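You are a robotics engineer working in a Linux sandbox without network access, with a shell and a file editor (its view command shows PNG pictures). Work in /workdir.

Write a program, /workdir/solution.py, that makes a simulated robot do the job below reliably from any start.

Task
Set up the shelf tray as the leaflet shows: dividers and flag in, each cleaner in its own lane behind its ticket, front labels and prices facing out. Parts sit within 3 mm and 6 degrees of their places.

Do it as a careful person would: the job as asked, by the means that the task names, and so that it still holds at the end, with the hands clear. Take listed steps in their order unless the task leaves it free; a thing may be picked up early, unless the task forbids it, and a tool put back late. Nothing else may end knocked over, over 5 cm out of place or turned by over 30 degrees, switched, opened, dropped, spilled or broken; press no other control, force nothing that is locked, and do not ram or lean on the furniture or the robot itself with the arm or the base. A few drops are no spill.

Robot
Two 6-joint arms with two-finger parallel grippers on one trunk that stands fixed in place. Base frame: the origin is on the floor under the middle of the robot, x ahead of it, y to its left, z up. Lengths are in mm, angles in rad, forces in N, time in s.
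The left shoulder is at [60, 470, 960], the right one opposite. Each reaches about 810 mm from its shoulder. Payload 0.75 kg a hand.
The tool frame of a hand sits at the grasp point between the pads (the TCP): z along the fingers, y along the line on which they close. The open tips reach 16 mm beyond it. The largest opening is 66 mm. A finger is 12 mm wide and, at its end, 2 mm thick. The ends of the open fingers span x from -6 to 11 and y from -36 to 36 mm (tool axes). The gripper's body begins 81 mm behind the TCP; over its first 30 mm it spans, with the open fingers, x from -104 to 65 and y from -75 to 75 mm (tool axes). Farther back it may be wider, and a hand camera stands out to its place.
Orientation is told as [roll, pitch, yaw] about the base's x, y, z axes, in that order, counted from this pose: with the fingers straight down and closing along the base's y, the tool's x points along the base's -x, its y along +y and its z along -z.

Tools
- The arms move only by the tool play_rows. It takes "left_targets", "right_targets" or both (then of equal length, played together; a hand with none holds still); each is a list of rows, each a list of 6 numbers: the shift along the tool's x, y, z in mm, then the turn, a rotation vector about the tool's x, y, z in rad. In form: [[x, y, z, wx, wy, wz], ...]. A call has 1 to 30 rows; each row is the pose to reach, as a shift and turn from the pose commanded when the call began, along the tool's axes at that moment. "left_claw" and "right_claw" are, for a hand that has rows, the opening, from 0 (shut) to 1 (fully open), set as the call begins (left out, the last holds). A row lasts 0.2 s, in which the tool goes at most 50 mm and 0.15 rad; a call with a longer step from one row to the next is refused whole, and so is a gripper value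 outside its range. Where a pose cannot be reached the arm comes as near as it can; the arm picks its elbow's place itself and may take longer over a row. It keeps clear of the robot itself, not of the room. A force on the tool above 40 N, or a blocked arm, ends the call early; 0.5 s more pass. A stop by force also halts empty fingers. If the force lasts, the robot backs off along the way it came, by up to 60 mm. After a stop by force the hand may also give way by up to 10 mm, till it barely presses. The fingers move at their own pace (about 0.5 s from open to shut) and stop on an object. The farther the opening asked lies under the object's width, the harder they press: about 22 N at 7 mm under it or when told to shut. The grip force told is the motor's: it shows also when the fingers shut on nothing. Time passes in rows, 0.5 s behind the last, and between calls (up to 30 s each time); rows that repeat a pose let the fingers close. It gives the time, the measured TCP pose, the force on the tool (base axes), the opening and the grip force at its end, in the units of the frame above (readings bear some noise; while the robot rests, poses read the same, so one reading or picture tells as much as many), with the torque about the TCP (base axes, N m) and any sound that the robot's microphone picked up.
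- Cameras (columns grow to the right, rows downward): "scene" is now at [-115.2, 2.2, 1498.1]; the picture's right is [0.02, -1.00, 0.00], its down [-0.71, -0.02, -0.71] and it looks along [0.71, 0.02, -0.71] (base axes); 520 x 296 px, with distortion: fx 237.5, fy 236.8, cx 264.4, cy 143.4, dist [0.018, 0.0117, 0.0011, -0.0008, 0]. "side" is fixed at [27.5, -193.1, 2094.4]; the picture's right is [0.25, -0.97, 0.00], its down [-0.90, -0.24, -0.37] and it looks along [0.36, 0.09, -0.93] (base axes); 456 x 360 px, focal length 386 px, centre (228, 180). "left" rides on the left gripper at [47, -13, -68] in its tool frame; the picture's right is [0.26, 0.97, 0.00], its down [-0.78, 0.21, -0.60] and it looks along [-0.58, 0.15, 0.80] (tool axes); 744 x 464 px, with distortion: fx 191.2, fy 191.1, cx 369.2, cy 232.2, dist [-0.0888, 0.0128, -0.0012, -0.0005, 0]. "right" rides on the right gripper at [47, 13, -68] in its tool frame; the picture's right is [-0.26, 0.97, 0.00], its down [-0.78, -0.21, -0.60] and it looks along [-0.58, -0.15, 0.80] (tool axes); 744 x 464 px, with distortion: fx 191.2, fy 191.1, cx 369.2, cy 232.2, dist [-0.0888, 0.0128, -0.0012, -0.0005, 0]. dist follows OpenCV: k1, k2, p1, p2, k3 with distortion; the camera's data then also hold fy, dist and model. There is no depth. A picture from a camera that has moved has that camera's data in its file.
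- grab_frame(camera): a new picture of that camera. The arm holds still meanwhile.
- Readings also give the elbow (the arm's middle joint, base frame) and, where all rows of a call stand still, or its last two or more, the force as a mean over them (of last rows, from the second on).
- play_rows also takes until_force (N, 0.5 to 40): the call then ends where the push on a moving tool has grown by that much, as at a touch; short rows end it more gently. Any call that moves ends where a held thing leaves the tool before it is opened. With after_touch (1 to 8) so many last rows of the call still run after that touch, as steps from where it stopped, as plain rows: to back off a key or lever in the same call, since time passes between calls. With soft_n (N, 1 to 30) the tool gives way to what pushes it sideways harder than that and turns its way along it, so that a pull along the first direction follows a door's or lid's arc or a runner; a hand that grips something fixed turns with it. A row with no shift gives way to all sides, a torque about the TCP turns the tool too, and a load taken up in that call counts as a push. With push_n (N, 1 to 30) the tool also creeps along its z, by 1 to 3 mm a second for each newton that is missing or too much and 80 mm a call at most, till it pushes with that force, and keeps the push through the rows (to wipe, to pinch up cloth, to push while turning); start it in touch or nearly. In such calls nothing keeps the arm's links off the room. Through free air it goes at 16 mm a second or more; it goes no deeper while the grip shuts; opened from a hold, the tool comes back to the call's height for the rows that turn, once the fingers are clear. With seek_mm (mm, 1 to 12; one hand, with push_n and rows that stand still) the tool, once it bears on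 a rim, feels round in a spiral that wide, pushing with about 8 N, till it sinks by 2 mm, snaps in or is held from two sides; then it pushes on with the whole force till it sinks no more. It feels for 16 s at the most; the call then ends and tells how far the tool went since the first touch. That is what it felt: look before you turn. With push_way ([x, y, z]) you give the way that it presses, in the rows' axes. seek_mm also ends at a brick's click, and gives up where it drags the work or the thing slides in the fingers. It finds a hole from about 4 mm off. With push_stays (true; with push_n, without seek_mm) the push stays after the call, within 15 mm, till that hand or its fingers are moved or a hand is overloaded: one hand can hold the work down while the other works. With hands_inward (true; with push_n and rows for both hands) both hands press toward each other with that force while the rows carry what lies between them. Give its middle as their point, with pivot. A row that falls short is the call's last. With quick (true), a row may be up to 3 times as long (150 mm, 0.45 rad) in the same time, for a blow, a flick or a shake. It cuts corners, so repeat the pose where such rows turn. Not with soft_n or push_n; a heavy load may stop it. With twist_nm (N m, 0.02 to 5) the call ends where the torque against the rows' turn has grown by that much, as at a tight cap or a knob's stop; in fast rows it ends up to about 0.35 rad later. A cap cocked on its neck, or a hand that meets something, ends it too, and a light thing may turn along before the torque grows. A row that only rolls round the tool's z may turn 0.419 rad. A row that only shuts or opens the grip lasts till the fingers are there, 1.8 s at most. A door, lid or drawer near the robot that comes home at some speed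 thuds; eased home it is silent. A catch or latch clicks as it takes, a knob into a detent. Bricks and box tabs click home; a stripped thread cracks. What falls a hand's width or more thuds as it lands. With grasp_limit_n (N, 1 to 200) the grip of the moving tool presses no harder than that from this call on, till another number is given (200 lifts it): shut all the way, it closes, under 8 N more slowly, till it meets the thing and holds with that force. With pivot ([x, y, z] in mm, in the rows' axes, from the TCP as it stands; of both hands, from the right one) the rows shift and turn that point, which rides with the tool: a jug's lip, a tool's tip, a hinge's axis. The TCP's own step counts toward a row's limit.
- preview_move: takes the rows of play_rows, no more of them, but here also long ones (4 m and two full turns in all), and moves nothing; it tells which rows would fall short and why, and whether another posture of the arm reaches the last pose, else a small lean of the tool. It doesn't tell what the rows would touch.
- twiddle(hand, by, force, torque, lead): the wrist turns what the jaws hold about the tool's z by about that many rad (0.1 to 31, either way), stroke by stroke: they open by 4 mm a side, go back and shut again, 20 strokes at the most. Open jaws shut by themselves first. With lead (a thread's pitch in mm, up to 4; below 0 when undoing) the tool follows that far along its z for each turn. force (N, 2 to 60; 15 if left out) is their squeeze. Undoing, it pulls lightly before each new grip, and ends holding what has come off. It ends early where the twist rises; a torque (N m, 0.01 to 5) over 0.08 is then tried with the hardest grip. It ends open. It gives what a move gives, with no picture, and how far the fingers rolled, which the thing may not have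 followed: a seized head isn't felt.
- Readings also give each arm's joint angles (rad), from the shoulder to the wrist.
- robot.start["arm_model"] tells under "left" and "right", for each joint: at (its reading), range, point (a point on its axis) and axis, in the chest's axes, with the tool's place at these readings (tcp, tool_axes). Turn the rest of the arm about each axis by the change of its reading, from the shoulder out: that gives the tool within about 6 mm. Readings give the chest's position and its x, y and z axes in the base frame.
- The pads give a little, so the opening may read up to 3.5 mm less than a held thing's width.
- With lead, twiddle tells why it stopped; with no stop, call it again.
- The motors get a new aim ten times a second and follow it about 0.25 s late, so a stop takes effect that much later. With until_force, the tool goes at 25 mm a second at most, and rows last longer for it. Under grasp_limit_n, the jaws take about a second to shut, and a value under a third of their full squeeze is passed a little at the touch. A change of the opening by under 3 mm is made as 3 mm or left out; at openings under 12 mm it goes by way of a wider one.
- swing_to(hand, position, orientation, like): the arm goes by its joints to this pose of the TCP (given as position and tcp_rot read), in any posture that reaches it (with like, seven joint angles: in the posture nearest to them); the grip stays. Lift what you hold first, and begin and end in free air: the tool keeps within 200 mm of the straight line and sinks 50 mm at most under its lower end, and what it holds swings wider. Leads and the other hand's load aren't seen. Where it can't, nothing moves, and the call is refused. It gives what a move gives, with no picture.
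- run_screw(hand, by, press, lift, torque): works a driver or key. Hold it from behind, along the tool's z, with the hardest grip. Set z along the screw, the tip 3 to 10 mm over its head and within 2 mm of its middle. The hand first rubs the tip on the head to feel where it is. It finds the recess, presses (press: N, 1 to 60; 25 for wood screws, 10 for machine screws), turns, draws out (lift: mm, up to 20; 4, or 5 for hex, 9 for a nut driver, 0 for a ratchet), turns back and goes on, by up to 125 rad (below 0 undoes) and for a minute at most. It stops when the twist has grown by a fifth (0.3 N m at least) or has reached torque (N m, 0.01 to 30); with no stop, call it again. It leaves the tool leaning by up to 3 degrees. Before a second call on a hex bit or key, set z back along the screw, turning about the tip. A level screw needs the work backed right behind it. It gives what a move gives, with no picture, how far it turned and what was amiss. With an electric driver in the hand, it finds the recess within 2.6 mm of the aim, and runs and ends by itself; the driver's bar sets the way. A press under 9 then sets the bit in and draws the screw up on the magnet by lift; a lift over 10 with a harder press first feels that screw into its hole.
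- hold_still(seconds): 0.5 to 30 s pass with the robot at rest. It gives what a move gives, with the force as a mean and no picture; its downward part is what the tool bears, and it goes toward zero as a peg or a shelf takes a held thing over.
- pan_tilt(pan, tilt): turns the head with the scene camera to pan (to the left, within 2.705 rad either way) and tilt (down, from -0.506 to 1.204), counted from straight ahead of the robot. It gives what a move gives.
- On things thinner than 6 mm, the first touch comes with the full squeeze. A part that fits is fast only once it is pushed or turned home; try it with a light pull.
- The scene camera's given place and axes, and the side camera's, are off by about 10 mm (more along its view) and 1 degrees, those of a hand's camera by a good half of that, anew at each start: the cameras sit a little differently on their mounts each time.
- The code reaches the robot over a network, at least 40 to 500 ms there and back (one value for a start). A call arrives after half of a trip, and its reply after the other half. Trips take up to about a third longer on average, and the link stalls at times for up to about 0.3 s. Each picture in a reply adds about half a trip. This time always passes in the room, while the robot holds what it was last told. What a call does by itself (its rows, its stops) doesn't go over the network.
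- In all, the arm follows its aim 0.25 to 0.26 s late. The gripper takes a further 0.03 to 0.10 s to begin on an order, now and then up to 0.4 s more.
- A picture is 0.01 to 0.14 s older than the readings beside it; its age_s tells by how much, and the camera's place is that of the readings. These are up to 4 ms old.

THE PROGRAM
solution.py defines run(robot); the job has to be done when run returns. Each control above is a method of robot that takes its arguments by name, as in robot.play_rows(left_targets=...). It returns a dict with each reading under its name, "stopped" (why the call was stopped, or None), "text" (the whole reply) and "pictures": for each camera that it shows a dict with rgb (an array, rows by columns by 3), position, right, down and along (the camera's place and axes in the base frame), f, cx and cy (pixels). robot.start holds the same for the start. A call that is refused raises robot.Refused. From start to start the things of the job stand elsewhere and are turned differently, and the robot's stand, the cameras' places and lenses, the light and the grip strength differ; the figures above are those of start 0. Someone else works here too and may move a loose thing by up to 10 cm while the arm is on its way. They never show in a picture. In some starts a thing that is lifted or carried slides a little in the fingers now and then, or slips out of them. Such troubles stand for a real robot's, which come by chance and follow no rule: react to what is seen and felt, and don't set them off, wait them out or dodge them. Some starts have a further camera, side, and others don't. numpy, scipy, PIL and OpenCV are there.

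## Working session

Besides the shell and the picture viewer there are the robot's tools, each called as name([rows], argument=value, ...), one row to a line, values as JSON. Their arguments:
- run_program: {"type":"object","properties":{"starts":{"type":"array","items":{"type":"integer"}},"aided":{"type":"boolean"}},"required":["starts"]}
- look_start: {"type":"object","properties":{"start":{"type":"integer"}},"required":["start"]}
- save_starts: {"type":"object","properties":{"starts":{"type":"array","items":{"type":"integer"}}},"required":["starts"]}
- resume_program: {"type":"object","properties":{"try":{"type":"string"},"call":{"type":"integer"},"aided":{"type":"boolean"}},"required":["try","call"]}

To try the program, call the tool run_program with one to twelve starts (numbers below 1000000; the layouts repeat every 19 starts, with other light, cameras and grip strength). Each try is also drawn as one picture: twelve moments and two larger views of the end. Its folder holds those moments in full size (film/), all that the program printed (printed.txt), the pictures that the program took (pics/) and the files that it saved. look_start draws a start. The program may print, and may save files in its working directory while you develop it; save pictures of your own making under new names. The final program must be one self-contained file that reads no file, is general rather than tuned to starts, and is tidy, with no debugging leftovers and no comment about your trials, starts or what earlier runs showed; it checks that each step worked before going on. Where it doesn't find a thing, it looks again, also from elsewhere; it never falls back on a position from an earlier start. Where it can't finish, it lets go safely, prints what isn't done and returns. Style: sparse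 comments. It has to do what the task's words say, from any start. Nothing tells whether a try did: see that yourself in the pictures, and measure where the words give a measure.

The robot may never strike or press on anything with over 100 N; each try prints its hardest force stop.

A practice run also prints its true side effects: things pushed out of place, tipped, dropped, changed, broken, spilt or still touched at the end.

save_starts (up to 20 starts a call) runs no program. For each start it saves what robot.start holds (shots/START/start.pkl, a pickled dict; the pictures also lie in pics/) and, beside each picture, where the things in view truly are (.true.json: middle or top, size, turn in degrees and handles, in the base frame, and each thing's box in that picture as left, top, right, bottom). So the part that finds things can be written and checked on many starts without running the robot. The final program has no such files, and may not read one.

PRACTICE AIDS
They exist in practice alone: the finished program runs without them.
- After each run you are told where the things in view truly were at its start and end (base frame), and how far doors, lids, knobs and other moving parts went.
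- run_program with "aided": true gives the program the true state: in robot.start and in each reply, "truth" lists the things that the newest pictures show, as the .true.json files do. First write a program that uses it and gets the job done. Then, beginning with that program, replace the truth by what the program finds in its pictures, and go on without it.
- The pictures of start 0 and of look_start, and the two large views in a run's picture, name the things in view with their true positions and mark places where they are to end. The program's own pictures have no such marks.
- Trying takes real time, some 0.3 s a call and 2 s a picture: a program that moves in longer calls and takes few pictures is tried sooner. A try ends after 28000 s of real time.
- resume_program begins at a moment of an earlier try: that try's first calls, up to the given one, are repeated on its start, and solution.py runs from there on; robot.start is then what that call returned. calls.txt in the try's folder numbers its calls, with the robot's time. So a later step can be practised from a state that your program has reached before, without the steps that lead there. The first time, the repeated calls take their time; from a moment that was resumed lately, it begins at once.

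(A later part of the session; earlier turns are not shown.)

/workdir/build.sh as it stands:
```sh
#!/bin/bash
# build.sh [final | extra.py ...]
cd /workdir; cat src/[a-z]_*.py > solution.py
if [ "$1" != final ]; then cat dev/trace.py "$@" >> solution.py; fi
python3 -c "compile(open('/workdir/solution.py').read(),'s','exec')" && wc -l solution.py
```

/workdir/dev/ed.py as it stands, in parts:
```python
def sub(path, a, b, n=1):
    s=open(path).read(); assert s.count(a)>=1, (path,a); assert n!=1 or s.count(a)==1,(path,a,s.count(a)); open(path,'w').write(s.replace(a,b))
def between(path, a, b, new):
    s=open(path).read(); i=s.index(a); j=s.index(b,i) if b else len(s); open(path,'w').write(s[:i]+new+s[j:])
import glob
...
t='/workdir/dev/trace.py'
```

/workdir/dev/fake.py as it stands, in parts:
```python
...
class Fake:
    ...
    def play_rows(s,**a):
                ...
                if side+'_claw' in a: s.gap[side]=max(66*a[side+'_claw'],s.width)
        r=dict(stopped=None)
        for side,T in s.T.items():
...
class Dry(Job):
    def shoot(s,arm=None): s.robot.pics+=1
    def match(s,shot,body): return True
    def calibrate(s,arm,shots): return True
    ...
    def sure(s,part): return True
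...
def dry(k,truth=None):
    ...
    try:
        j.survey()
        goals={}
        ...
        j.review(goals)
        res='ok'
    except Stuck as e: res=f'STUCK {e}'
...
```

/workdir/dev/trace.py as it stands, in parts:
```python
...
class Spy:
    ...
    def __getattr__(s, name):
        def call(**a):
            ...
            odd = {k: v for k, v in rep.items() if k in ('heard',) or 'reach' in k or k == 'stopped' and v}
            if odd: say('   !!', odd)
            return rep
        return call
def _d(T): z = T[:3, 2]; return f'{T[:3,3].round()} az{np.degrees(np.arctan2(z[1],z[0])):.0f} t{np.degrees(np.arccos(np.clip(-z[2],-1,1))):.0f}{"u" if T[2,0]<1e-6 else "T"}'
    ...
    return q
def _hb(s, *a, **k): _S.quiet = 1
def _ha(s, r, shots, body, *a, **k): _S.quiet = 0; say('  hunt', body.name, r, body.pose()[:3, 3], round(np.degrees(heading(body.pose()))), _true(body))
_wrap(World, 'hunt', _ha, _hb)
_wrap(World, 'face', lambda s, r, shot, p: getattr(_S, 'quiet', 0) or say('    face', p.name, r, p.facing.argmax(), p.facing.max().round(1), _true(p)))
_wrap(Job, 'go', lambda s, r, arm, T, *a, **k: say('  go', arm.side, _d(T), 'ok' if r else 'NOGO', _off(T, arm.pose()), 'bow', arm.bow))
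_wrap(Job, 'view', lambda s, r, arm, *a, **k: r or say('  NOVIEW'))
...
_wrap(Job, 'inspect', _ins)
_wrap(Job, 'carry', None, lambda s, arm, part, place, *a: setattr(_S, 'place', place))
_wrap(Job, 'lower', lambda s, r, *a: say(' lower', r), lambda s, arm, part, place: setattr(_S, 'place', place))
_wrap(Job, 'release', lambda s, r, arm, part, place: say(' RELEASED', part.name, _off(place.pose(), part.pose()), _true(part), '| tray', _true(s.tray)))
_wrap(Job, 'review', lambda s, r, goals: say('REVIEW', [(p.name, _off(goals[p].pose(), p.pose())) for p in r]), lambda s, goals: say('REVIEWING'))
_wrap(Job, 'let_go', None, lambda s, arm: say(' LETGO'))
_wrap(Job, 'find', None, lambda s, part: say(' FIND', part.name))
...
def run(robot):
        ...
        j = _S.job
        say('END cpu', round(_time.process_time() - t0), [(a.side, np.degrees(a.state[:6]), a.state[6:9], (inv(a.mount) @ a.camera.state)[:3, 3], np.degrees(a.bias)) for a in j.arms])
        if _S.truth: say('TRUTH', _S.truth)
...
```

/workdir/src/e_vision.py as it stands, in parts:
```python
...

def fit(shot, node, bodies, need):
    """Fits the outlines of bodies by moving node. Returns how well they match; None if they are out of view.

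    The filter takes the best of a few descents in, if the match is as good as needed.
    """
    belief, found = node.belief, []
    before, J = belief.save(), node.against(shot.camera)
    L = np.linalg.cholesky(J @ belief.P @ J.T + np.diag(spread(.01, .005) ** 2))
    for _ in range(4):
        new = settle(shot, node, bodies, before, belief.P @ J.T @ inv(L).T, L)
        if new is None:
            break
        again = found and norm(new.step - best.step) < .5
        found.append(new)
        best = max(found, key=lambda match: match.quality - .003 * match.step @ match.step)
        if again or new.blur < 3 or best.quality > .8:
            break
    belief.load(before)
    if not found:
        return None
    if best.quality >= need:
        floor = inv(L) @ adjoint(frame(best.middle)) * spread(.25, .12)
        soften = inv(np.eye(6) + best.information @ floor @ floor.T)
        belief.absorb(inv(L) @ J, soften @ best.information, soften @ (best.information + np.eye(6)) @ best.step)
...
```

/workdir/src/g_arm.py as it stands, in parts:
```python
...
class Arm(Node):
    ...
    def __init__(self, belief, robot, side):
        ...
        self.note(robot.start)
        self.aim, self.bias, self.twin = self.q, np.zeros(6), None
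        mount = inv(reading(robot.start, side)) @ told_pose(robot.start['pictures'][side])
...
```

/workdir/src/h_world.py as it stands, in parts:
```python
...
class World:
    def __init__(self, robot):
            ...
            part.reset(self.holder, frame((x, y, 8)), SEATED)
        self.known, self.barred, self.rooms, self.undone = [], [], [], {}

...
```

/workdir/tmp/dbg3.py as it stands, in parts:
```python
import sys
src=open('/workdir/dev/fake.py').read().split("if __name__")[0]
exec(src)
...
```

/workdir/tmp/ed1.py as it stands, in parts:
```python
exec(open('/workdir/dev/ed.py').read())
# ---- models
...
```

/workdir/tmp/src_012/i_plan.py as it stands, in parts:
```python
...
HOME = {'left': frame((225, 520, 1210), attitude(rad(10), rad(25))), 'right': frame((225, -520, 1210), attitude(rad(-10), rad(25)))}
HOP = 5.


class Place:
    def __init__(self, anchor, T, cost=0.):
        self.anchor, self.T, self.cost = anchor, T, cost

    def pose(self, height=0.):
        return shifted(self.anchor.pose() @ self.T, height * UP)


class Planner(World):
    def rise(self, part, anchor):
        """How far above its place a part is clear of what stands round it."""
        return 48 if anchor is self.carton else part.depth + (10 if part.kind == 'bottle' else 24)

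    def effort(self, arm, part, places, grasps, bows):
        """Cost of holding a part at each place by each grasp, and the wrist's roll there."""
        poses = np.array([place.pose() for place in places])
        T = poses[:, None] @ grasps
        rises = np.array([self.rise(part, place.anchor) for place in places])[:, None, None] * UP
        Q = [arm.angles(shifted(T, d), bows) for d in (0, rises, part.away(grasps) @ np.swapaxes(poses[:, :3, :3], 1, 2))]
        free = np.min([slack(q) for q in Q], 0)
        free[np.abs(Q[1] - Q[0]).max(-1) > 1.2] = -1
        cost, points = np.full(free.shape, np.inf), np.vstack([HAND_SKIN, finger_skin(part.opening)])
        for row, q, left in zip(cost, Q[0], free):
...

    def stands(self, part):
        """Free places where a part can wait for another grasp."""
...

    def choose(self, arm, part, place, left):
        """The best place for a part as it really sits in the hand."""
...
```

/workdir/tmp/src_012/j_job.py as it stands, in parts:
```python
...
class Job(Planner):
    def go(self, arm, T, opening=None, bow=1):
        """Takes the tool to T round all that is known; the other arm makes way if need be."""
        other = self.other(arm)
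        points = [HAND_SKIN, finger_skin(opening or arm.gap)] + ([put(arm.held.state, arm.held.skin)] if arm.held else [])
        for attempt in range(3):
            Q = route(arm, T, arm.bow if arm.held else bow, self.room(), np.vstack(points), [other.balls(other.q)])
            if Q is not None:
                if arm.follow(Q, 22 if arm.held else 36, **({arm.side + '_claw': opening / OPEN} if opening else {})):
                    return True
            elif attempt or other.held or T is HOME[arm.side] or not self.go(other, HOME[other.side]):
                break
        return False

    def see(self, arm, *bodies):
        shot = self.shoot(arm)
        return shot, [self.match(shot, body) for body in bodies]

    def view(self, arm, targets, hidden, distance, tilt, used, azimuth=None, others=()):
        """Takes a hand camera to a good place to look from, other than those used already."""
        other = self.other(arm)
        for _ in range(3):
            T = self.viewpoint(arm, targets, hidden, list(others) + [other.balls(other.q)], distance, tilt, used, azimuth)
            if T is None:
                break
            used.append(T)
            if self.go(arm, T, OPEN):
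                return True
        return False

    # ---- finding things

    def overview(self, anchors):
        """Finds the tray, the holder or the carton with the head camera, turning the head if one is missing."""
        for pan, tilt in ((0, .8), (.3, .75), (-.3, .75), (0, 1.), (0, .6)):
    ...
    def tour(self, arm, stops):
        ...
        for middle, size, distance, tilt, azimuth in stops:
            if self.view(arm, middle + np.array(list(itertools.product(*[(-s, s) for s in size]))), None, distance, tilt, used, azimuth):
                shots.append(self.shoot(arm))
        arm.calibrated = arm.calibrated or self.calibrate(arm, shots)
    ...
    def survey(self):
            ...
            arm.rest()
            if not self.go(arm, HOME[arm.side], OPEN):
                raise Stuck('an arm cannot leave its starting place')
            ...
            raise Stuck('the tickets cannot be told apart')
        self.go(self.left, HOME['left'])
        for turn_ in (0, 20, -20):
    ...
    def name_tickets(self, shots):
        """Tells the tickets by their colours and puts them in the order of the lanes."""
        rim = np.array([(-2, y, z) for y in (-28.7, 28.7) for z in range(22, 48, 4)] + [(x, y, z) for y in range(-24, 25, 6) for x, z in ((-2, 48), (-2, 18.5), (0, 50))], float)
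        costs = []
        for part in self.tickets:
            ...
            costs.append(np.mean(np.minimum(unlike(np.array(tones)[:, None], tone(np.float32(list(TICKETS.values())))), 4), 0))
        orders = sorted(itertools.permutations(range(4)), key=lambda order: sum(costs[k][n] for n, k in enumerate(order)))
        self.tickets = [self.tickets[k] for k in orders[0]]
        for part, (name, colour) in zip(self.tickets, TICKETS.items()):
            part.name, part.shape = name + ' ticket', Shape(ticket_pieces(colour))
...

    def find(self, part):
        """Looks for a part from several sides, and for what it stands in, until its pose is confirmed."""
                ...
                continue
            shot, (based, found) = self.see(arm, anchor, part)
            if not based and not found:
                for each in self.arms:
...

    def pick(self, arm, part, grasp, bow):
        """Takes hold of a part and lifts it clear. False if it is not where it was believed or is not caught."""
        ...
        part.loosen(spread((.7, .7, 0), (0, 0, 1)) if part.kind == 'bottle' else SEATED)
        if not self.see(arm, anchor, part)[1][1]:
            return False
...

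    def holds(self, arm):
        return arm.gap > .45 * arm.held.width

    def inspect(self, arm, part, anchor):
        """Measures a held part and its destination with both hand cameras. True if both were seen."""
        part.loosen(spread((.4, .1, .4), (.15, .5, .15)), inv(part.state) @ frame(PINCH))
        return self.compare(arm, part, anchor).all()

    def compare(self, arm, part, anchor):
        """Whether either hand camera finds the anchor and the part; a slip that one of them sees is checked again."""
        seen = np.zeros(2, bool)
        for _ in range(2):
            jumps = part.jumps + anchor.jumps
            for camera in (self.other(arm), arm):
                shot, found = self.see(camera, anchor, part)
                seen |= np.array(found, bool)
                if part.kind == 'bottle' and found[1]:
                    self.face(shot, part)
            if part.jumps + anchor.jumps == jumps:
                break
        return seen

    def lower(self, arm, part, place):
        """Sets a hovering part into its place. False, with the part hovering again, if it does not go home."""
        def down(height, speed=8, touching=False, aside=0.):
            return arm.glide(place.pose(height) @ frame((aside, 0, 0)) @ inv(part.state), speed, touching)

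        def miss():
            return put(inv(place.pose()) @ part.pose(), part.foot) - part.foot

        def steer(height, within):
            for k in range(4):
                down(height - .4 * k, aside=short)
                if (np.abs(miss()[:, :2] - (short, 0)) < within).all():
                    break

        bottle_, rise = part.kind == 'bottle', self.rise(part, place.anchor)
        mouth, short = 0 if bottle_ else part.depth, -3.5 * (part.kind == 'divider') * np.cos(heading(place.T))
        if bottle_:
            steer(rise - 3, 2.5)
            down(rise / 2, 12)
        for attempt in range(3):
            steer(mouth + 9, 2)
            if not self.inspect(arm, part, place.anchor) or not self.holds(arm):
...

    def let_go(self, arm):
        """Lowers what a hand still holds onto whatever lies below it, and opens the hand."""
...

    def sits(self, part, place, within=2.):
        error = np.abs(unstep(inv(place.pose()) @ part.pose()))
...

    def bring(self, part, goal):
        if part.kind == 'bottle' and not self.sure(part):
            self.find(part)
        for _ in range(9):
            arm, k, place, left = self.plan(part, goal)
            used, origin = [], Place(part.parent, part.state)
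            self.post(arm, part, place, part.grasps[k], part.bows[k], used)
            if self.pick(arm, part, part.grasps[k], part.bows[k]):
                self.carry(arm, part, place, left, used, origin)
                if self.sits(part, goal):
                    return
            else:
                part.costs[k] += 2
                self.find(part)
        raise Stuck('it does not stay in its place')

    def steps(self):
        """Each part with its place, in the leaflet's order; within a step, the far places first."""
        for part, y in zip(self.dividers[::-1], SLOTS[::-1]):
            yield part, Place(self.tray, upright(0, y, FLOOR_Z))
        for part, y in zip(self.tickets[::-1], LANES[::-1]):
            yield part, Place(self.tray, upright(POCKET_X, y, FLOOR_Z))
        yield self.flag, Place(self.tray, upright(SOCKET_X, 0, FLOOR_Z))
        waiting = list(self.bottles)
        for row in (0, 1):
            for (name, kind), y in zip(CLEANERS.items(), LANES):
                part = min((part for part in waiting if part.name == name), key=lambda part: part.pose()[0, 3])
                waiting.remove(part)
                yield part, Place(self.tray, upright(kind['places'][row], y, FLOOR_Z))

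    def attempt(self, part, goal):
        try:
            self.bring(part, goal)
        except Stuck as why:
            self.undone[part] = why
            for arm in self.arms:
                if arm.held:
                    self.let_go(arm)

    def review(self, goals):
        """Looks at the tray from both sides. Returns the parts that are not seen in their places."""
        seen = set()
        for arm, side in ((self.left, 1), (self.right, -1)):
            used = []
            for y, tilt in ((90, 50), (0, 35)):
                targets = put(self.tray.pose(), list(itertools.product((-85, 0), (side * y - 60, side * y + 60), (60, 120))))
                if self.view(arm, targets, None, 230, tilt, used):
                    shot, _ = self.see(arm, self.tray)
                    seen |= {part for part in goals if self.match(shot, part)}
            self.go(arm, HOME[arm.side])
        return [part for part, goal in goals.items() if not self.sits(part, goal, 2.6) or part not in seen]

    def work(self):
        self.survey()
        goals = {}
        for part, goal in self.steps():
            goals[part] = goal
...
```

```bash
cd /workdir && grep -h "REVIEW " runs/012_*/trace.txt | cut -c1-400; cat > tmp/ed2.py <<'E'
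exec(open('/workdir/dev/ed.py').read())
sub(g,"self.aim, self.bias, self.twin = self.q, np.zeros(6), None","self.aim, self.bias, self.twin, self.watching = self.q, np.zeros(6), None, None")
sub(h,"self.known, self.barred, self.rooms, self.undone = [], [], [], {}","self.known, self.barred, self.rooms, self.done = [], [], [], {}")
between(i,"class Place:","class Planner",'''class Place:
    """A pose on an anchor: a part's goal, or else a stand, which has a cost and needs less care."""

    def __init__(self, anchor, T, cost=0., final=False):
        self.anchor, self.T, self.cost, self.final = anchor, T, cost, final

    def pose(self, height=0., aside=(0, 0)):
        return shifted(self.anchor.pose() @ self.T @ frame((*aside, 0)), height * UP)

    def miss(self, part):
        """Where the corners of a part's foot are, from where they belong."""
        return put(inv(self.pose()) @ part.pose(), part.foot) - part.foot

    def has(self, part, within):
        T, points = inv(self.pose()) @ part.pose(), np.outer((0, 1), part.shape.middle)
        return part.parent is self.anchor and norm(put(T, points) - points).max() < within and norm(rotvec(T[:3, :3])) < rad(2 * within)


''')
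between(i,"        cost, points = np.full","    def stands(",'''        cost, room = np.full(free.shape, np.inf), self.room(part)
        for row, there, away, spare in zip(cost, Q[0], Q[2], free):
            ok = spare > 0
            gap = room.clearance(arm, np.array([there[ok], away[ok]][:2 if part.kind == 'flag' else 1]), finger_skin(part.opening)).min(0)
            row[ok] = np.where(gap > 3, (np.maximum(.35 - spare[ok], 0) / .17) ** 2 + (np.maximum(20 - gap, 0) / 7) ** 2, np.inf)
        return cost, Q[0][..., 5]

''')
between(i,"    def choose(",None,'''    def choose(self, arm, part, left):
        """The best place for a part as it really sits in the hand, given the cost that remains from each."""
        if len(left) == 2:
            left.update((place, 2.5 * HOP + place.cost) for place in self.stands(part))
        costs = self.effort(arm, part, list(left), inv(part.state)[None], arm.bow)[0][:, 0]
        return list(left)[np.argmin(costs + np.minimum(list(left.values()), 60))]

    def viewpoint(self, arm, targets, hidden, others, distance, tilt, used, liking):
        """A free tool pose from which the hand camera sees many of the target points; None if there is none."""
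        a, t, r, d = (x.ravel() for x in np.meshgrid(np.arange(-120, 121, 15), (5, 20, 35, 50, 65, 80), (0, 180),
                                                      distance * np.array([.8, 1, 1.25, 1.6, 2.1])))
        R, middle = attitude(rad(a), rad(t), rad(r)), targets.mean(0)
        eyes = middle - d[:, None] * (R @ unit(np.array([-.17, 0, 1])))
        T = frame(eyes - R @ arm.camera.state[:3, 3], R)
        Q = arm.angles(T, 1)
        i = np.flatnonzero((slack(Q) > .1) & (put(T, -LINKS[5])[:, 0] > -60))
        gap = np.minimum(self.room().clearance(arm, Q[i], finger_skin(OPEN)), arm.spacing(Q[i], others) - 10)
        i, gap = i[gap > 22], gap[gap > 22]
        if not len(i):
            return None
        rays = unit(eyes[i, None] - targets)
        clear = self.room(hidden).gaps(targets[:, None] + rays[:, :, None] * np.arange(10, 130, 4.)[:, None]).min(-1) > 0
        centres, radii = others[0]
        to = centres - targets[:, None]
        along = np.clip(np.einsum('ntk,tbk->ntb', rays, to), 0, d[i, None, None])
        clear &= (norm(to - along[..., None] * rays[:, :, None]) > .6 * radii).all(-1)
        score = (4 * clear.mean(1) - 2 * np.abs(np.log(d[i] / distance)) - ((t[i] - tilt) / 35) ** 2 - r[i] / 150
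                 - np.maximum(40 - gap, 0) / 30 - .12 * norm(Q[i] - arm.q) - (a[i] / 130) ** 2 + liking(rad(a[i])))
        for pose in used:
            score -= 3 * np.exp(-(norm(T[i, :3, 3] - pose[:3, 3]) / 90) ** 2)
        return T[i[score.argmax()]]
''')
between(j,"    def go(self","    # ---- finding",'''    def go(self, arm, T, opening=None, bow=1):
        """Takes the tool to T round all that is known; the other arm makes way if need be."""
        points = [finger_skin(opening or arm.gap)] + ([put(arm.held.state, arm.held.skin)] if arm.held else [])
        arm.watching = None
        for attempt in range(3):
            way = route(arm, T, arm.bow if arm.held else bow, self.room(), np.vstack(points))
            if way:
                if arm.follow(*way, **({arm.side + '_claw': opening / OPEN} if opening else {})):
                    return True
            elif attempt or arm.twin.held or T is HOME[arm.side] or not self.park(arm.twin):
                break
        return False

    def park(self, arm):
        return self.go(arm, HOME[arm.side], OPEN)

    def see(self, arms, *bodies):
        """Takes a picture with each arm. Returns, for each body, the pictures that bear it out."""
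        shots = [self.shoot(arm) for arm in arms]
        return [self.match(shots, body) for body in bodies]

    def view(self, arm, targets, hidden, distance, tilt, used, liking=np.zeros_like, others=()):
        """Takes a hand camera to a good place to look from, other than those used already."""
        for _ in range(3):
            T = self.viewpoint(arm, targets, hidden, [*others, arm.twin.balls(arm.twin.q)], distance, tilt, used, liking)
            if T is None:
                break
            used.append(T)
            if self.go(arm, T, OPEN):
                return True
        return False

''')
sub(j,"                self.match(shot, body)\n            for body in list(anchors)","                self.match([shot], body)\n            for body in list(anchors)")
sub(j,"""            if self.view(arm, middle + np.array(list(itertools.product(*[(-s, s) for s in size]))), None, distance, tilt, used, azimuth):
""","""            targets = middle + np.array(list(itertools.product(*[(-s, s) for s in size])))
            if self.view(arm, targets, None, distance, tilt, used, lambda a: -((np.degrees(a) - azimuth) / 30) ** 2):
""")
sub(j,"""                self.match(shot, body)
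        return shots""","""                self.match([shot], body)
        return shots""")
sub(j,"if not self.go(arm, HOME[arm.side], OPEN):","if not self.park(arm):")
sub(j,"self.go(self.left, HOME['left'])","self.park(self.left)")
sub(j,"""        rim = np.array([(-2, y, z) for y in (-28.7, 28.7) for z in range(22, 48, 4)] + [(x, y, z) for y in range(-24, 25, 6) for x, z in ((-2, 48), (-2, 18.5), (0, 50))], float)
""","""        rim = [(-2, y, z) for y in (-28.7, 28.7) for z in range(22, 48, 4)]
        rim += [(x, y, z) for y in range(-24, 25, 6) for x, z in ((-2, 48), (-2, 18.5), (0, 50))]
""")
sub(j,"""        orders = sorted(itertools.permutations(range(4)), key=lambda order: sum(costs[k][n] for n, k in enumerate(order)))
        self.tickets = [self.tickets[k] for k in orders[0]]
""","""        order = min(itertools.permutations(range(4)), key=lambda order: sum(costs[k][n] for n, k in enumerate(order)))
        self.tickets = [self.tickets[k] for k in order]
""")
between(j,"    def find(self","    def pick(",'''    def regain(self, anchor):
        """Finds an anchor anew with the head camera."""
        for arm in self.arms:
            if not arm.held:
                self.park(arm)
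        self.overview([anchor])
        self.keep_out()

    def find(self, part):
        """Looks for a part from several sides, and for what it stands in, until its pose is confirmed."""
        anchor, used, shots = part.parent, [], []
        arm = min(self.arms, key=lambda arm: norm(part.pose()[:2, 3] - SHOULDER[arm.side][:2]))
        for attempt in range(5):
            targets = put(part.pose(), part.skin[::len(part.skin) // 20])
            if not self.view(arm, targets, part, 230 + 25 * attempt, (40, 20, 55)[attempt % 3], used):
                arm = arm.twin
                continue
            shots = [self.shoot(arm)] + shots[:3]
            based, found = self.match(shots[:1], anchor), self.match(shots[:1], part)
            if not based and not found:
                self.regain(anchor)
                shots = []
            elif not found and part.kind == 'bottle' and len(shots) > 1:
                found = self.hunt(shots, part, anchor, part.pose()[:3, 3], (125, 125))
            if found and (part.kind != 'bottle' or self.sure(part) or attempt > 0):
                return
        raise Stuck('it is not to be seen')

    # ---- handling

    def post(self, arm, part, place, grasp, bow, used):
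        """Takes the free hand to where it can watch a part being set down: for a bottle, across the other hand's view."""
        def liking(azimuth):
            edge_on = np.sin(azimuth - heading(poses[0])) ** 4 * (part.name != 'bleach')
            return -(part.kind == 'bottle') * (edge_on + (own[0] * np.cos(azimuth) + own[1] * np.sin(azimuth)) ** 2)

        rise = self.rise(part, place.anchor)
        poses = [place.pose(0), place.pose(rise)] + ([] if arm.held else [part.pose(), shifted(part.pose(), rise * UP)])
        own = unit((poses[0] @ grasp @ arm.camera.state - poses[0])[:3, 3] * (1, 1, .3))
        others = [arm.balls(q) for q in arm.angles(np.array(poses) @ grasp, bow) if np.isfinite(q).all()]
        others += [(put(T, part.balls[:, :3]), part.balls[:, 3]) for T in poses]
        low = part.skin[part.skin[:, 2] < 110]
        targets = put(place.pose(12 if part.kind == 'bottle' else part.depth + 4), low[::len(low) // 24])
        if self.view(arm.twin, targets, part, 215 if part.kind == 'bottle' else 185, 45, used, liking, others):
            arm.twin.watching = place

''')
sub(j,"if not self.see(arm, anchor, part)[1][1]:","if not self.see([arm], anchor, part)[1]:")
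sub(j,"        self.see(arm, anchor, part)\n","        self.see([arm], anchor, part)\n")
between(j,"    def holds(self","    def let_go(",'''    def inspect(self, arm, part, anchor):
        """Measures a held part and an anchor with both hand cameras. True if both were seen."""
        if arm.gap < .45 * part.width:
            arm.held = None
            raise Stuck('it slipped out of the hand')
        part.loosen(spread((.4, .1, .4), (.15, .5, .15)), inv(part.state) @ frame(PINCH))
        return all(self.see([arm.twin, arm], anchor, part))

    def hang(self, arm, place, height, aside=(0, 0), speed=8, touching=False):
        return arm.glide(place.pose(height, aside) @ inv(arm.held.state), speed, touching)

    def steer(self, arm, place, height, within, aside=(0, 0)):
        for k in range(4):
            self.hang(arm, place, height - .4 * k, aside)
            if (np.abs(place.miss(arm.held)[:, :2] - aside) < within).all():
                break

    def insert(self, arm, part, place):
        """Puts a hovering plate or stem into its slot. A divider enters short of the back stop and slides up to it."""
        mouth, short = part.depth, np.array([-3.5 * (part.kind == 'divider') * np.cos(heading(place.T)), 0])
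        for _ in range(3):
            self.steer(arm, place, mouth + 9, 2, short)
            if not self.inspect(arm, part, place.anchor):
                break
            self.steer(arm, place, mouth + 4.5, (2, .8) if short.any() else .9, short)
            for height in (mouth - 3, mouth - 8):
                self.hang(arm, place, height, short, 4, True)
            if place.miss(part)[:, 2].min() > mouth - 3:
                continue
            for height in (mouth - 9, 8) if short.any() else ():
                self.hang(arm, place, height, -.15 * short, 4, True)
            for press in (2, 7):
                self.hang(arm, place, -press, speed=5, touching=True)
                seen, miss = self.inspect(arm, part, place.anchor), place.miss(part)
                if not seen or miss[:, 2].min() < 2:
                    break
            if seen and miss[:, 2].min() < 2.5 and miss[:, 2].max() < 7 and norm(miss[:, :2]).max() < 3:
                return True
            self.hang(arm, place, mouth + 7, speed=6, touching=True)
        return False

    def stand(self, arm, part, place):
        """Stands a hovering bottle down, over and over until it lands close enough to its place."""
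        rise, care, aside = self.rise(part, place.anchor), 1 if place.final else 2.5, np.zeros(2)
        self.steer(arm, place, rise - 3, 2.5)
        self.hang(arm, place, rise / 2, speed=12)
        self.steer(arm, place, 9, 2)
        for attempt in range(4):
            if not attempt and not self.inspect(arm, part, place.anchor):
                break
            for k in range(7):
                for height in (5, -3 - 2 * attempt * (place.miss(part)[:, 2].min() > 1)):
                    self.hang(arm, place, height, aside, 5, True)
                miss = place.miss(part)
                if norm(miss[:, :2].mean(0)) < care * (.6 + .1 * k):
                    break
                aside = np.clip(aside - .35 * miss[:, :2].mean(0), -2, 2)
            seen, miss = self.inspect(arm, part, place.anchor), place.miss(part)
            if not seen:
                break
            if (miss[:, 2].min() < 1.5 and miss[:, 2].max() < 5 and norm(miss[:, :2].mean(0)) < care * (1.1 + .25 * attempt)
                    and abs(heading(inv(place.pose()) @ part.pose())) < rad(care * (2 + .5 * attempt))):
                return True
        return False

    def release(self, arm, part, place):
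        grasp = inv(part.state)
        arm.grip(part.opening)
        arm.held = None
        arm.fade(150)
        part.pass_to(place.anchor)
        place.anchor.loosen(spread((.4, .4, 0), (0, 0, .15)))
        part.loosen(spread((.7, .7, 20), (20, 20, 1.2)))
        part.pin(upright(*part.state[:2, 3], place.T[2, 3], heading(part.state)),
                 spread((1e3, 1e3, .2), (.15, .15, 1e3)) if part.kind == 'bottle' else spread((1e3, 1e3, 1.5), (1.2, 1.2, 1e3)))
        start = arm.pose()
        for share in (.3, 1):
            arm.glide(shifted(start, share * place.pose()[:3, :3] @ part.away(grasp)), 10, True)
        if not self.see([arm.twin, arm], place.anchor, part)[1]:
            self.find(part)
        if part.kind != 'bottle' and place.has(part, 2):
            part.pin(place.T, SEATED)

    def carry(self, arm, part, place, left, grasp, used):
        """Takes a held part to a place and sets it down there, or else at the next best one, which it returns."""
        def shifted_in_hand():
            return strides(np.array([inv(part.state), grasp]))[0] > 35

        self.inspect(arm, part, next(iter(left)).anchor)
        for attempt in range(8):
            if attempt or shifted_in_hand():
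                place, grasp = self.choose(arm, part, left), inv(part.state)
            rise = self.rise(part, place.anchor)
            if self.go(arm, place.pose(rise) @ inv(part.state)):
                if arm.twin.watching is not place:
                    self.post(arm, part, place, inv(part.state), arm.bow, used)
                if not self.inspect(arm, part, place.anchor):
                    if attempt % 2:
                        self.regain(place.anchor)
                elif shifted_in_hand():
                    continue
                elif (self.stand if part.kind == 'bottle' else self.insert)(arm, part, place):
                    self.release(arm, part, place)
                    return place
                else:
                    self.hang(arm, place, rise, speed=10, touching=True)
            left[place] += 1.2 * HOP
            arm.twin.watching = None
        raise Stuck('it does not go into its place')

''')
between(j,"    def sits(self","    def steps(",'''    def bring(self, part, goal):
        """Takes a part to its goal, by way of stands if one grasp won't do."""
        within = 1.7
        if part.kind == 'bottle' and not self.sure(part):
            self.find(part)
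        for _ in range(10):
            if self.left.reply['time_s'] > PATIENCE:
                break
            arm, k, place, left = self.plan(part, goal)
            used, grasp, left = [], part.grasps[k], {Place(part.parent, part.state): 4 * HOP, **left}
            self.post(arm, part, place, grasp, part.bows[k], used)
            if not self.pick(arm, part, grasp, part.bows[k]):
                part.costs[k] += 2
                self.find(part)
                continue
            reached = self.carry(arm, part, place, left, grasp, used)
            if goal.has(part, within):
                return
            part.costs[k] += 1 if reached is place else 3
            within = min(within + .35 * (reached is goal), 2.7)
        raise Stuck('it does not stay in its place')

''')
between(j,"    def steps(self",None,'''    def steps(self):
        """Each part with its place, in the leaflet's order; within a step, the far places first."""
        for part, y in zip(self.dividers[::-1], SLOTS[::-1]):
            yield part, (0, y)
        for part, y in zip(self.tickets[::-1], LANES[::-1]):
            yield part, (POCKET_X, y)
        yield self.flag, (SOCKET_X, 0)
        for row in (0, 1):
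            for (name, kind), y in zip(CLEANERS.items(), LANES):
                waiting = [part for part in self.bottles if part.name == name and part not in self.done]
                yield min(waiting, key=lambda part: part.pose()[0, 3]), (kind['places'][row], y)

    def review(self):
        """Looks at the tray from both sides. Returns the parts that are not in their places."""
        shots = []
        for arm, side in ((self.left, 1), (self.right, -1)):
            used = []
            for y, tilt in ((90, 50), (0, 35)):
                targets = put(self.tray.pose(), list(itertools.product((-85, 0), (side * y - 60, side * y + 60), (60, 120))))
                if self.view(arm, targets, None, 230, tilt, used):
                    shots.append(self.shoot(arm))
            self.park(arm)
        if not self.match(shots, self.tray):
            self.regain(self.tray)
            return self.review() if self.left.reply['time_s'] < PATIENCE else list(self.done)
        return [part for part, goal in self.done.items()
                if not self.match(shots, part) and part.kind != 'divider' or not goal.has(part, 2.6)]

    def work(self):
        self.survey()
        for part, (x, y) in self.steps():
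            goal = Place(self.tray, upright(x, y, FLOOR_Z), final=True)
            self.bring(part, goal)
            self.done[part] = goal
        for last in (False, True):
            amiss = {part: self.done.pop(part) for part in self.review()}
            if not amiss or last:
                break
            for part, goal in amiss.items():
                self.find(part)
                if not goal.has(part, 2.4):
                    self.bring(part, goal)
                self.done[part] = goal


def run(robot):
    job, why = Job(robot), 'not seen in place at the end'
    try:
        job.work()
    except Stuck as stuck:
        why = stuck
    for arm in job.arms:
        if arm.held:
            job.let_go(arm)
    for arm in job.arms:
        job.park(arm)
    undone = [part.name for part in job.dividers + job.tickets + [job.flag] + job.bottles if part not in job.done]
    print(f'Not done: {", ".join(undone)} ({why}).' if undone else 'The tray is set up.')
''')
sub(i,"HOP = 5.\n","HOP, PATIENCE = 5., 3600.\n")
# ---- trace
between(t,"def fit(shot, node","def _hb(",'''def fit(shot, node, bodies, need):
    was = inv(shot.camera.pose()) @ node.pose(); q = _fit(shot, node, bodies, need)
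    _S.qs.append(f"{getattr(shot,'who','')}{getattr(shot,'n','')}={q if q is None else round(q,2)}")
    if not getattr(_S, 'quiet', 0): say(f"    fit {_S.qs[-1]} {getattr(node,'name','mount')}", 'FAIL' if q is not None and q < need else '', _off(was, inv(shot.camera.pose()) @ node.pose()) if q and q >= need else '')
    return q
_S.qs = []
_restore = Belief.restore
def _rs(s, snap): _S.snaps.append(snap); _restore(s, snap)
Belief.restore = _rs
_snapshot = Belief.snapshot
def _sn(s): r = _snapshot(s); _S.made.append(r); return r
Belief.snapshot = _sn
_S.made = []
_match = World.match
def _m(s, shots, body):
    _S.quiet, _S.qs, _S.snaps, _S.made = 1, [], [], []; was = [inv(x.camera.pose()) @ body.pose() for x in shots]
    r = _match(s, shots, body); k = [x is _S.snaps[-1] for x in _S.made].index(True) - 1; n = len(shots); _S.quiet = 0
    say('    fit', body.name, ' '.join(_S.qs[:n]), *(['JUMP', ' '.join(_S.qs[k * n:k * n + n])] if k else []), '' if r or all('None' in q for q in _S.qs) else 'FAIL',
        _off(was[-1], inv(shots[-1].camera.pose()) @ body.pose()) if r else '', f'lead {lead(body.facing):.0f}' if body in s.bottles else '')
    _S.snaps, _S.made = [], []
    return r
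World.match = _m
''')
between(t,"_wrap(World, 'face'","_wrap(Job, 'go'","")
between(t,"_wrap(Job, 'carry'","_wrap(Job, 'release'","""_wrap(Job, 'carry', None, lambda s, arm, part, place, *a: setattr(_S, 'place', place))
_wrap(Job, 'choose', lambda s, r, *a: (setattr(_S, 'place', r), say(' CHOOSE', r.anchor.name, r.T[:2, 3], r.final)))
for _k in ('stand', 'insert'): _wrap(Job, _k, lambda s, r, *a: say(' lower', r))
_wrap(Job, 'hang', lambda s, r, arm, place, h, *a, **k: h < 0 and say('       foot', place.miss(arm.held).mean(0)))
""")
between(t,"_wrap(Job, 'review'","_wrap(Job, 'let_go'","""_wrap(Job, 'review', lambda s, r: say('REVIEW', [p.name for p in r], '\\n'.join([''] + [f'      end {p.name} {_off(g.pose(), p.pose())} {_true(p)}' for p, g in s.done.items()]), '| tray', _true(s.tray)), lambda s: say('REVIEWING'))
""")
sub(t,"(inv(a.mount) @ a.camera.state)[:3, 3]","a.camera.state[:3, 3]")
sub(t,"            if odd: say('   !!', odd)\n","            if odd: say('   !!', odd)\n            if _S.t > 2700: raise RuntimeError('cap')\n")
# ---- dry run
k='/workdir/dev/fake.py'
sub(k,"def match(s,shot,body): return True","def match(s,shots,body): return [1]")
sub(k,"r=dict(stopped=None)","r=dict(stopped=None,time_s=0)")
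between(k,"        j.survey()","        res='ok'","        j.work()\n")
E
python3 tmp/ed2.py && ./build.sh && export OMP_NUM_THREADS=1 && timeout 500 python3 dev/fake.py "[0]" v
```

```text
[1253 p490 2187s] REVIEW []
[803 p300 1363s] REVIEW []
[915 p319 1487s] REVIEW []
[5440 p1876 10889s] REVIEW [('green ticket', array([ 0.3, 85. ,  0. ,  0.2,  0.2,  0.2])), ('purple ticket', array([ -3.9, 172.8,  12.7,   1.3,   0.8,   0.6])), ('teal ticket', array([114.3, 401.4,  13.9,   0.7,   0.3,   3.7])), ('flag', array([  6.8, 580.2,  -4.2,  -0.2,  -0. ,  -0.3])), ('toilet cleaner', array([ -32.9, -165.3,   -0.2,    0.1,   -0.1,  -59.6])), ('bathroom cleaner', array([-50.6
[962 p353 1765s] REVIEW [('toilet cleaner', array([ -36.6, -249.6,   -0.5,   -1.2,    3.9,   45.8])), ('bleach', array([-0.1,  0.6, -0. , -0. , -0. ,  0.5])), ('bleach', array([-22. , -24.4,  39.4, -14. ,   9.9,  -5.2]))]
[755 p271 1381s] REVIEW []
[691 p245 1192s] REVIEW [('flag', array([-2.7,  0.1,  0.6,  0.1,  0. , -2.8])), ('toilet cleaner', array([-0.5, -1.5, -0. ,  0. ,  0. , -0.2]))]
[1130 p416 1887s] REVIEW [('bathroom cleaner', array([ 105.5, -461.6,   -9.1,    0.4,    0.1,   80.3]))]
1930 solution.py
0 ok tray [494.  -1.] hops 23 calls 462 rows 3928 pics 289 19s
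    <az-15 t35u d250> | <az-45 t35u d260> | <az15 t80u d200> | <az45 t35u d260> | <az45 t20u d270> | <az-0 t35u d338> | <az-60 t35u d270> | <az-0 t65u d270> | divi:L az0 t35u>az3 t35u@t7 5,0 | <az90 t50u d231> | divi:R az3 t45u>az3 t45u 0,0 | <az-75 t50u d389> | divi:L az-0 t35u>az3 t35u 5,0 | <az90 t50u d231> | divi:L az-0 t25u>az3 t25u 1,0 | <az90 t50u d389> | gree:L az-90 t42u>az-87 t42u@t121 1,5 | <az15 t65u d231> | gree:L az-87 t30u>az-87 t30u@t-44 1,1 | <az30 t65u d231> | gree:R az93 t12u>az93 t12u 1,1 | <az-45 t65u d296> | purp:L az-90 t30u>az-87 t30u 1,1 | <az60 t65u d231> | yell:L az-90 t6u>az-87 t6u 1,1 | <az0 t65u d296> | teal:L az90 t18u>az93 t18u 1,2 | <az-0 t80u d231> | flag:L az-0 t80u>az3 t80u 1,1 FLIP | <az90 t65u d231> | toil:R az74 t35u>az63 t35u@t-44 0,0 | <az-30 t50u d269> | toil:L az-42 t48u>az-12 t48u 0,0 | <az45 t50u d452> | bath:R az59 t35u>az48 t35u@t-44 0,0 | <az-30 t35u d344> | bath:L az-57 t48u>az-57 t48u 1,0 | <az30 t50u d452> | floo:R az33 t48u>az33 t48u 0,0 | <az-15 t65u d269> | blea:R az108 t35u>az33 t35u 2,1 | <az-15 t65u d269> | toil:R az-45 t20u>az53 t20u@c110 0,0 | <az-45 t65u d215> | toil:R az-37 t60T>az48 t60T 0,2 | <az-45 t50u d269> | bath:R az-17 t35T>az-67 t35T@c55 0,0 | <az-45 t80T d451> | bath:R az83 t48u>az48 t48u 0,0 | <az-30 t35u d344> | floo:R az45 t35u>az33 t35u 1,1 | <az-15 t50u d344> | blea:R az13 t20u>az48 t20u 0,0 | <az-15 t50u d344> | <az-75 t35u d230> | <az0 t35u d230> | <az60 t50u d230> | <az-0 t35u d230>
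```

```bash
cd /workdir && cat > tmp/ed3.py <<'E'
exec(open('/workdir/dev/ed.py').read())
sub(g,"self.aim, self.bias, self.twin, self.watching = self.q, np.zeros(6), None, None","self.aim, self.bias, self.twin = self.q, np.zeros(6), None")
sub(j,"        arm.watching = None\n","")
sub(j,"""        if self.view(arm.twin, targets, part, 215 if part.kind == 'bottle' else 185, 45, used, liking, others):
            arm.twin.watching = place
""","""        self.view(arm.twin, targets, part, 215 if part.kind == 'bottle' else 185, 45, used, liking, others)
""")
sub(j,"""                if arm.twin.watching is not place:
                    self.post(arm, part, place, inv(part.state), arm.bow, used)
""","""                self.post(arm, part, place, inv(part.state), arm.bow, used)
""")
sub(j,"            arm.twin.watching = None\n","")
sub(j,"def carry(self, arm, part, place, left, grasp, used):","def carry(self, arm, part, place, left, grasp):")
sub(j,"""        self.inspect(arm, part, next(iter(left)).anchor)
""","""        used = []
        self.inspect(arm, part, next(iter(left)).anchor)
""")
sub(j,"""            used, grasp, left = [], part.grasps[k], {Place(part.parent, part.state): 4 * HOP, **left}
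            self.post(arm, part, place, grasp, part.bows[k], used)
""","""            grasp, left = part.grasps[k], {Place(part.parent, part.state): 4 * HOP, **left}
            self.post(arm, part, place, grasp, part.bows[k], [])
""")
sub(j,"self.carry(arm, part, place, left, grasp, used)","self.carry(arm, part, place, left, grasp)")
sub(j,"            if self.go(arm, T, OPEN):\n                return True","            if strides(np.array([arm.pose(), T]))[0] < 30 or self.go(arm, T, OPEN):\n                return True")
E
python3 tmp/ed3.py && ./build.sh && export OMP_NUM_THREADS=1 && timeout 500 python3 dev/fake.py "[0,5]" v
```

```text
1927 solution.py
0 ok tray [494.  -1.] hops 23 calls 476 rows 4124 pics 289 21s
    <az-15 t35u d250> | <az-45 t35u d260> | <az15 t80u d200> | <az45 t35u d260> | <az45 t20u d270> | <az-0 t35u d338> | <az-60 t35u d270> | <az-0 t65u d270> | divi:L az0 t35u>az3 t35u@t7 5,0 | <az90 t50u d231> | <az90 t50u d231> | divi:R az3 t45u>az3 t45u 0,0 | <az-75 t50u d389> | <az-75 t50u d296> | divi:L az-0 t35u>az3 t35u 5,0 | <az90 t50u d231> | <az90 t50u d231> | divi:L az-0 t25u>az3 t25u 1,0 | <az90 t50u d389> | <az90 t50u d296> | gree:L az-90 t42u>az-87 t42u@t121 1,5 | <az15 t65u d231> | <az30 t65u d185> | gree:L az-87 t30u>az-87 t30u@t-44 1,1 | <az30 t65u d231> | <az30 t65u d231> | gree:R az93 t12u>az93 t12u 1,1 | <az-45 t65u d296> | <az-30 t65u d231> | purp:L az-90 t30u>az-87 t30u 1,1 | <az60 t65u d231> | <az60 t65u d231> | yell:L az-90 t6u>az-87 t6u 1,1 | <az0 t65u d296> | <az0 t65u d296> | teal:L az90 t18u>az93 t18u 1,2 | <az-0 t80u d231> | <az-0 t80u d231> | flag:L az-0 t80u>az3 t80u 1,1 FLIP | <az90 t65u d231> | <az90 t65u d231> | toil:R az74 t35u>az63 t35u@t-44 0,0 | <az-30 t50u d269> | <az-30 t50u d269> | toil:L az-42 t48u>az-12 t48u 0,0 |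 <az45 t50u d452> | <az15 t50u d344> | bath:R az59 t35u>az48 t35u@t-44 0,0 | <az-75 t35u d344> | <az-15 t50u d269> | bath:L az-57 t48u>az-57 t48u 1,0 | <az45 t35u d452> | <az15 t50u d269> | floo:R az33 t48u>az33 t48u 0,0 | <az-30 t35u d451> | <az-0 t65u d269> | blea:R az108 t35u>az33 t35u 2,1 | <az-15 t65u d269> | <az-15 t65u d215> | toil:R az-45 t20u>az53 t20u@c110 0,0 | <az-45 t65u d215> | <az-45 t65u d215> | toil:R az-37 t60T>az48 t60T 0,2 | <az-45 t50u d269> | <az-45 t50u d269> | bath:R az-17 t35T>az-67 t35T@c55 0,0 | <az-45 t80T d451> | <az-75 t65u d344> | bath:R az83 t48u>az48 t48u 0,0 | <az-30 t35u d344> | <az0 t65u d269> | floo:R az45 t35u>az33 t35u 1,1 | <az-15 t50u d344> | <az0 t65u d215> | blea:R az13 t20u>az48 t20u 0,0 | <az-15 t50u d344> | <az-15 t65u d215> | <az-75 t35u d230> | <az0 t35u d230> | <az60 t50u d230> | <az-0 t35u d230>
5 ok tray [435.  37.] hops 23 calls 473 rows 3949 pics 289 20s
    <az-15 t35u d250> | <az-45 t35u d260> | <az15 t65u d200> | <az45 t35u d260> | <az45 t20u d270> | <az0 t35u d338> | <az-60 t35u d270> | <az0 t65u d270> | divi:L az-2 t15u>az2 t15u@t7 2,0 | <az45 t65u d296> | <az45 t65u d296> | divi:R az2 t45u>az2 t45u 0,0 | <az-75 t50u d389> | <az-75 t35u d296> | divi:L az-2 t15u>az2 t15u 2,0 | <az45 t65u d296> | <az45 t65u d296> | divi:L az-2 t25u>az2 t25u 1,0 | <az45 t65u d296> | <az105 t65u d231> | gree:L az-92 t42u>az-88 t42u@t121 2,5 | <az15 t65u d231> | <az15 t50u d231> | gree:L az-88 t30u>az-88 t30u 1,5 | <az-15 t50u d296> | <az-15 t50u d296> | purp:L az-92 t12u>az-88 t12u 1,1 | <az0 t80u d231> | <az0 t80u d231> | yell:L az88 t12u>az92 t12u 1,1 | <az15 t65u d296> | <az15 t65u d296> | teal:L az88 t24u>az92 t24u 1,1 | <az15 t65u d296> | <az15 t65u d296> | flag:L az-2 t45u>az2 t45u 1,1 | <az75 t50u d296> | <az75 t50u d296> | toil:R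 az65 t35u>az62 t35u@t-44 0,0 | <az-30 t50u d269> | <az-30 t50u d269> | toil:L az-28 t35u>az2 t35u 0,0 | <az45 t50u d452> | <az15 t65u d269> | bath:R az50 t35u>az47 t35u@t-44 0,0 | <az-45 t35u d452> | <az-30 t35u d344> | bath:L az-58 t35u>az-58 t35u 0,0 | <az30 t50u d452> | <az-0 t65u d215> | floo:R az39 t48u>az47 t48u 0,0 | <az-15 t35u d452> | <az-0 t65u d269> | blea:R az99 t35u>az32 t35u 1,1 | <az0 t65u d269> | <az0 t65u d269> | toil:R az51 t20u>az-61 t20u@c110 0,0 | <az-45 t65u d269> | <az-75 t50u d344> | toil:R az89 t35u>az32 t35u@t-44 0,1 | <az-15 t50u d344> | <az-15 t65u d269> | toil:L az-13 t35u>az-13 t35u 0,0 | <az45 t50u d452> | <az15 t50u d344> | bath:R az-26 t20T>az-46 t20T@c110 0,0 | <az-75 t50u d344> | <az-75 t50u d344> | bath:R az104 t48u>az47 t48u 0,0 | <az-30 t35u d344> | <az0 t65u d269> | floo:R az36 t35u>az32 t35u 1,0 | <az0 t50u d344> | <az-15 t65u d269> | blea:R az4 t20u>az47 t20u 0,0 | <az0 t65u d215> | <az0 t65u d215> | <az-60 t50u d230> | <az-60 t35u d230> | <az60 t50u d230> | <az-0 t35u d230>
```

```bash
cd /workdir && A="list(range(1,10))+list(range(19,30))" B="list(range(10,19))+list(range(30,41))" timeout 570 bash tmp/dryall.sh 2>&1 | cut -c1-250
```

```text
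1 ok tray [501.  55.] hops 23 calls 470 rows 3887 pics 289 21s
      1 bath:R az-36 t20T>az-56 t20T@c55 0,0 | <az-61 t35u d581> | NOVIEW | <az-75 t50u d344>
2 ok tray [450. 142.] hops 20 calls 428 rows 3750 pics 253 20s
3 ok tray [471. -22.] hops 22 calls 460 rows 4071 pics 277 24s
4 ok tray [506.  40.] hops 24 calls 487 rows 4124 pics 301 22s
5 ok tray [435.  37.] hops 23 calls 473 rows 3941 pics 289 21s
6 ok tray [407.  86.] hops 20 calls 428 rows 3779 pics 253 22s
      1 toil:L az-44 t60u>az-54 t60u 0,0 | <az-121 t0T d460> | NOVIEW | <az30 t50u d269>
7 ok tray [353. -21.] hops 20 calls 421 rows 3683 pics 253 20s
      1 gree:R az87 t24u>az87 t24u 1,1 | <az-93 t36u d346> | NOVIEW | <az-45 t65u d231>
8 ok tray [390. 103.] hops 20 calls 427 rows 3772 pics 253 21s
9 ok tray [415.  52.] hops 22 calls 460 rows 3944 pics 277 21s
19 ok tray [416.91  97.02] hops 20 calls 427 rows 3738 pics 253 23s
20 ok tray [390.48  50.46] hops 22 calls 456 rows 3904 pics 277 22s
21 ok tray [486.65  53.38] hops 23 calls 476 rows 4042 pics 289 21s
22 ok tray [401.66  19.03] hops 21 calls 440 rows 3766 pics 265 18s
23 ok tray [450.77  59.35] hops 23 calls 475 rows 3949 pics 289 18s
24 ok tray [415.88  41.98] hops 23 calls 481 rows 4175 pics 289 19s
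25 ok tray [376.97 -20.24] hops 20 calls 425 rows 3764 pics 253 18s
26 ok tray [418.99  26.33] hops 22 calls 457 rows 3913 pics 277 17s
27 ok tray [451.02  21.88] hops 22 calls 459 rows 3938 pics 277 18s
28 ok tray [499.14  90.17] hops 22 calls 459 rows 3925 pics 277 21s
29 ok tray [373.03  46.49] hops 21 calls 444 rows 3884 pics 265 19s
10 ok tray [361.  21.] hops 20 calls 417 rows 3612 pics 253 19s
11 ok tray [396.  -4.] hops 20 calls 417 rows 3694 pics 253 19s
      1 gree:R az88 t30u>az88 t30u 3,1 | <az-92 t42u d348> | NOVIEW | <az-60 t50u d296>
12 ok tray [428.  52.] hops 22 calls 459 rows 4004 pics 277 21s
13 ok tray [453.  59.] hops 23 calls 473 rows 4005 pics 289 21s
14 ok tray [438.  -6.] hops 20 calls 417 rows 3683 pics 253 21s
      1 gree:R az94 t36u>az94 t36u 5,1 | <az-86 t42u d347> | NOVIEW | <az-45 t50u d231>
15 ok tray [472.  49.] hops 23 calls 478 rows 4037 pics 289 21s
16 ok tray [413.  40.] hops 22 calls 460 rows 3925 pics 277 20s
17 ok tray [381.  39.] hops 21 calls 434 rows 3725 pics 265 21s
18 ok tray [510.  98.] hops 23 calls 480 rows 4142 pics 289 25s
30 ok tray [382.88  48.78] hops 21 calls 443 rows 3861 pics 265 22s
31 STUCK no grasp reaches both the part and its place tray [502.87  -6.62] hops 11 calls 236 rows 2084 pics 141 13s
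      5u>az3 t35u 5,2 | divi:L az-6 t35u>az3 t35u 1,0 | gree:L az-96 t36u>az-87 t36u@t121 1,3 | gree:L az-87 t36u>az-87 t36u@t-44 1,1 | gree:R az93 t12u>az93 t12u 1,1 | purp:L az-96 t30u>az-87 t30u 1,2 | yell:L az-96 t18u>az-87 t18u 1,1 | teal:L az84
32 ok tray [383.32  58.03] hops 21 calls 442 rows 3814 pics 265 21s
33 ok tray [445.65  54.76] hops 23 calls 476 rows 3977 pics 289 21s
34 ok tray [355.29 113.15] hops 20 calls 432 rows 3855 pics 253 18s
      1 toil:L az-68 t48u>az-15 t48u 0,0 | <az82 t20u d487> | NOVIEW | <az30 t50u d344>
35 ok tray [431.4   67.06] hops 22 calls 462 rows 4003 pics 277 19s
36 ok tray [406.95  36.89] hops 22 calls 464 rows 4002 pics 277 17s
37 ok tray [449.86  85.75] hops 22 calls 473 rows 4223 pics 277 21s
38 ok tray [444.25  25.35] hops 22 calls 460 rows 3964 pics 277 19s
39 ok tray [423.18  52.76] hops 23 calls 472 rows 3986 pics 289 17s
40 ok tray [488.51  64.46] hops 23 calls 478 rows 4062 pics 289 20s
```

```bash
cd /workdir
./build.sh; rm -rf runs/012_start23/pics runs/011_*/pics
```

```text
1927 solution.py
```

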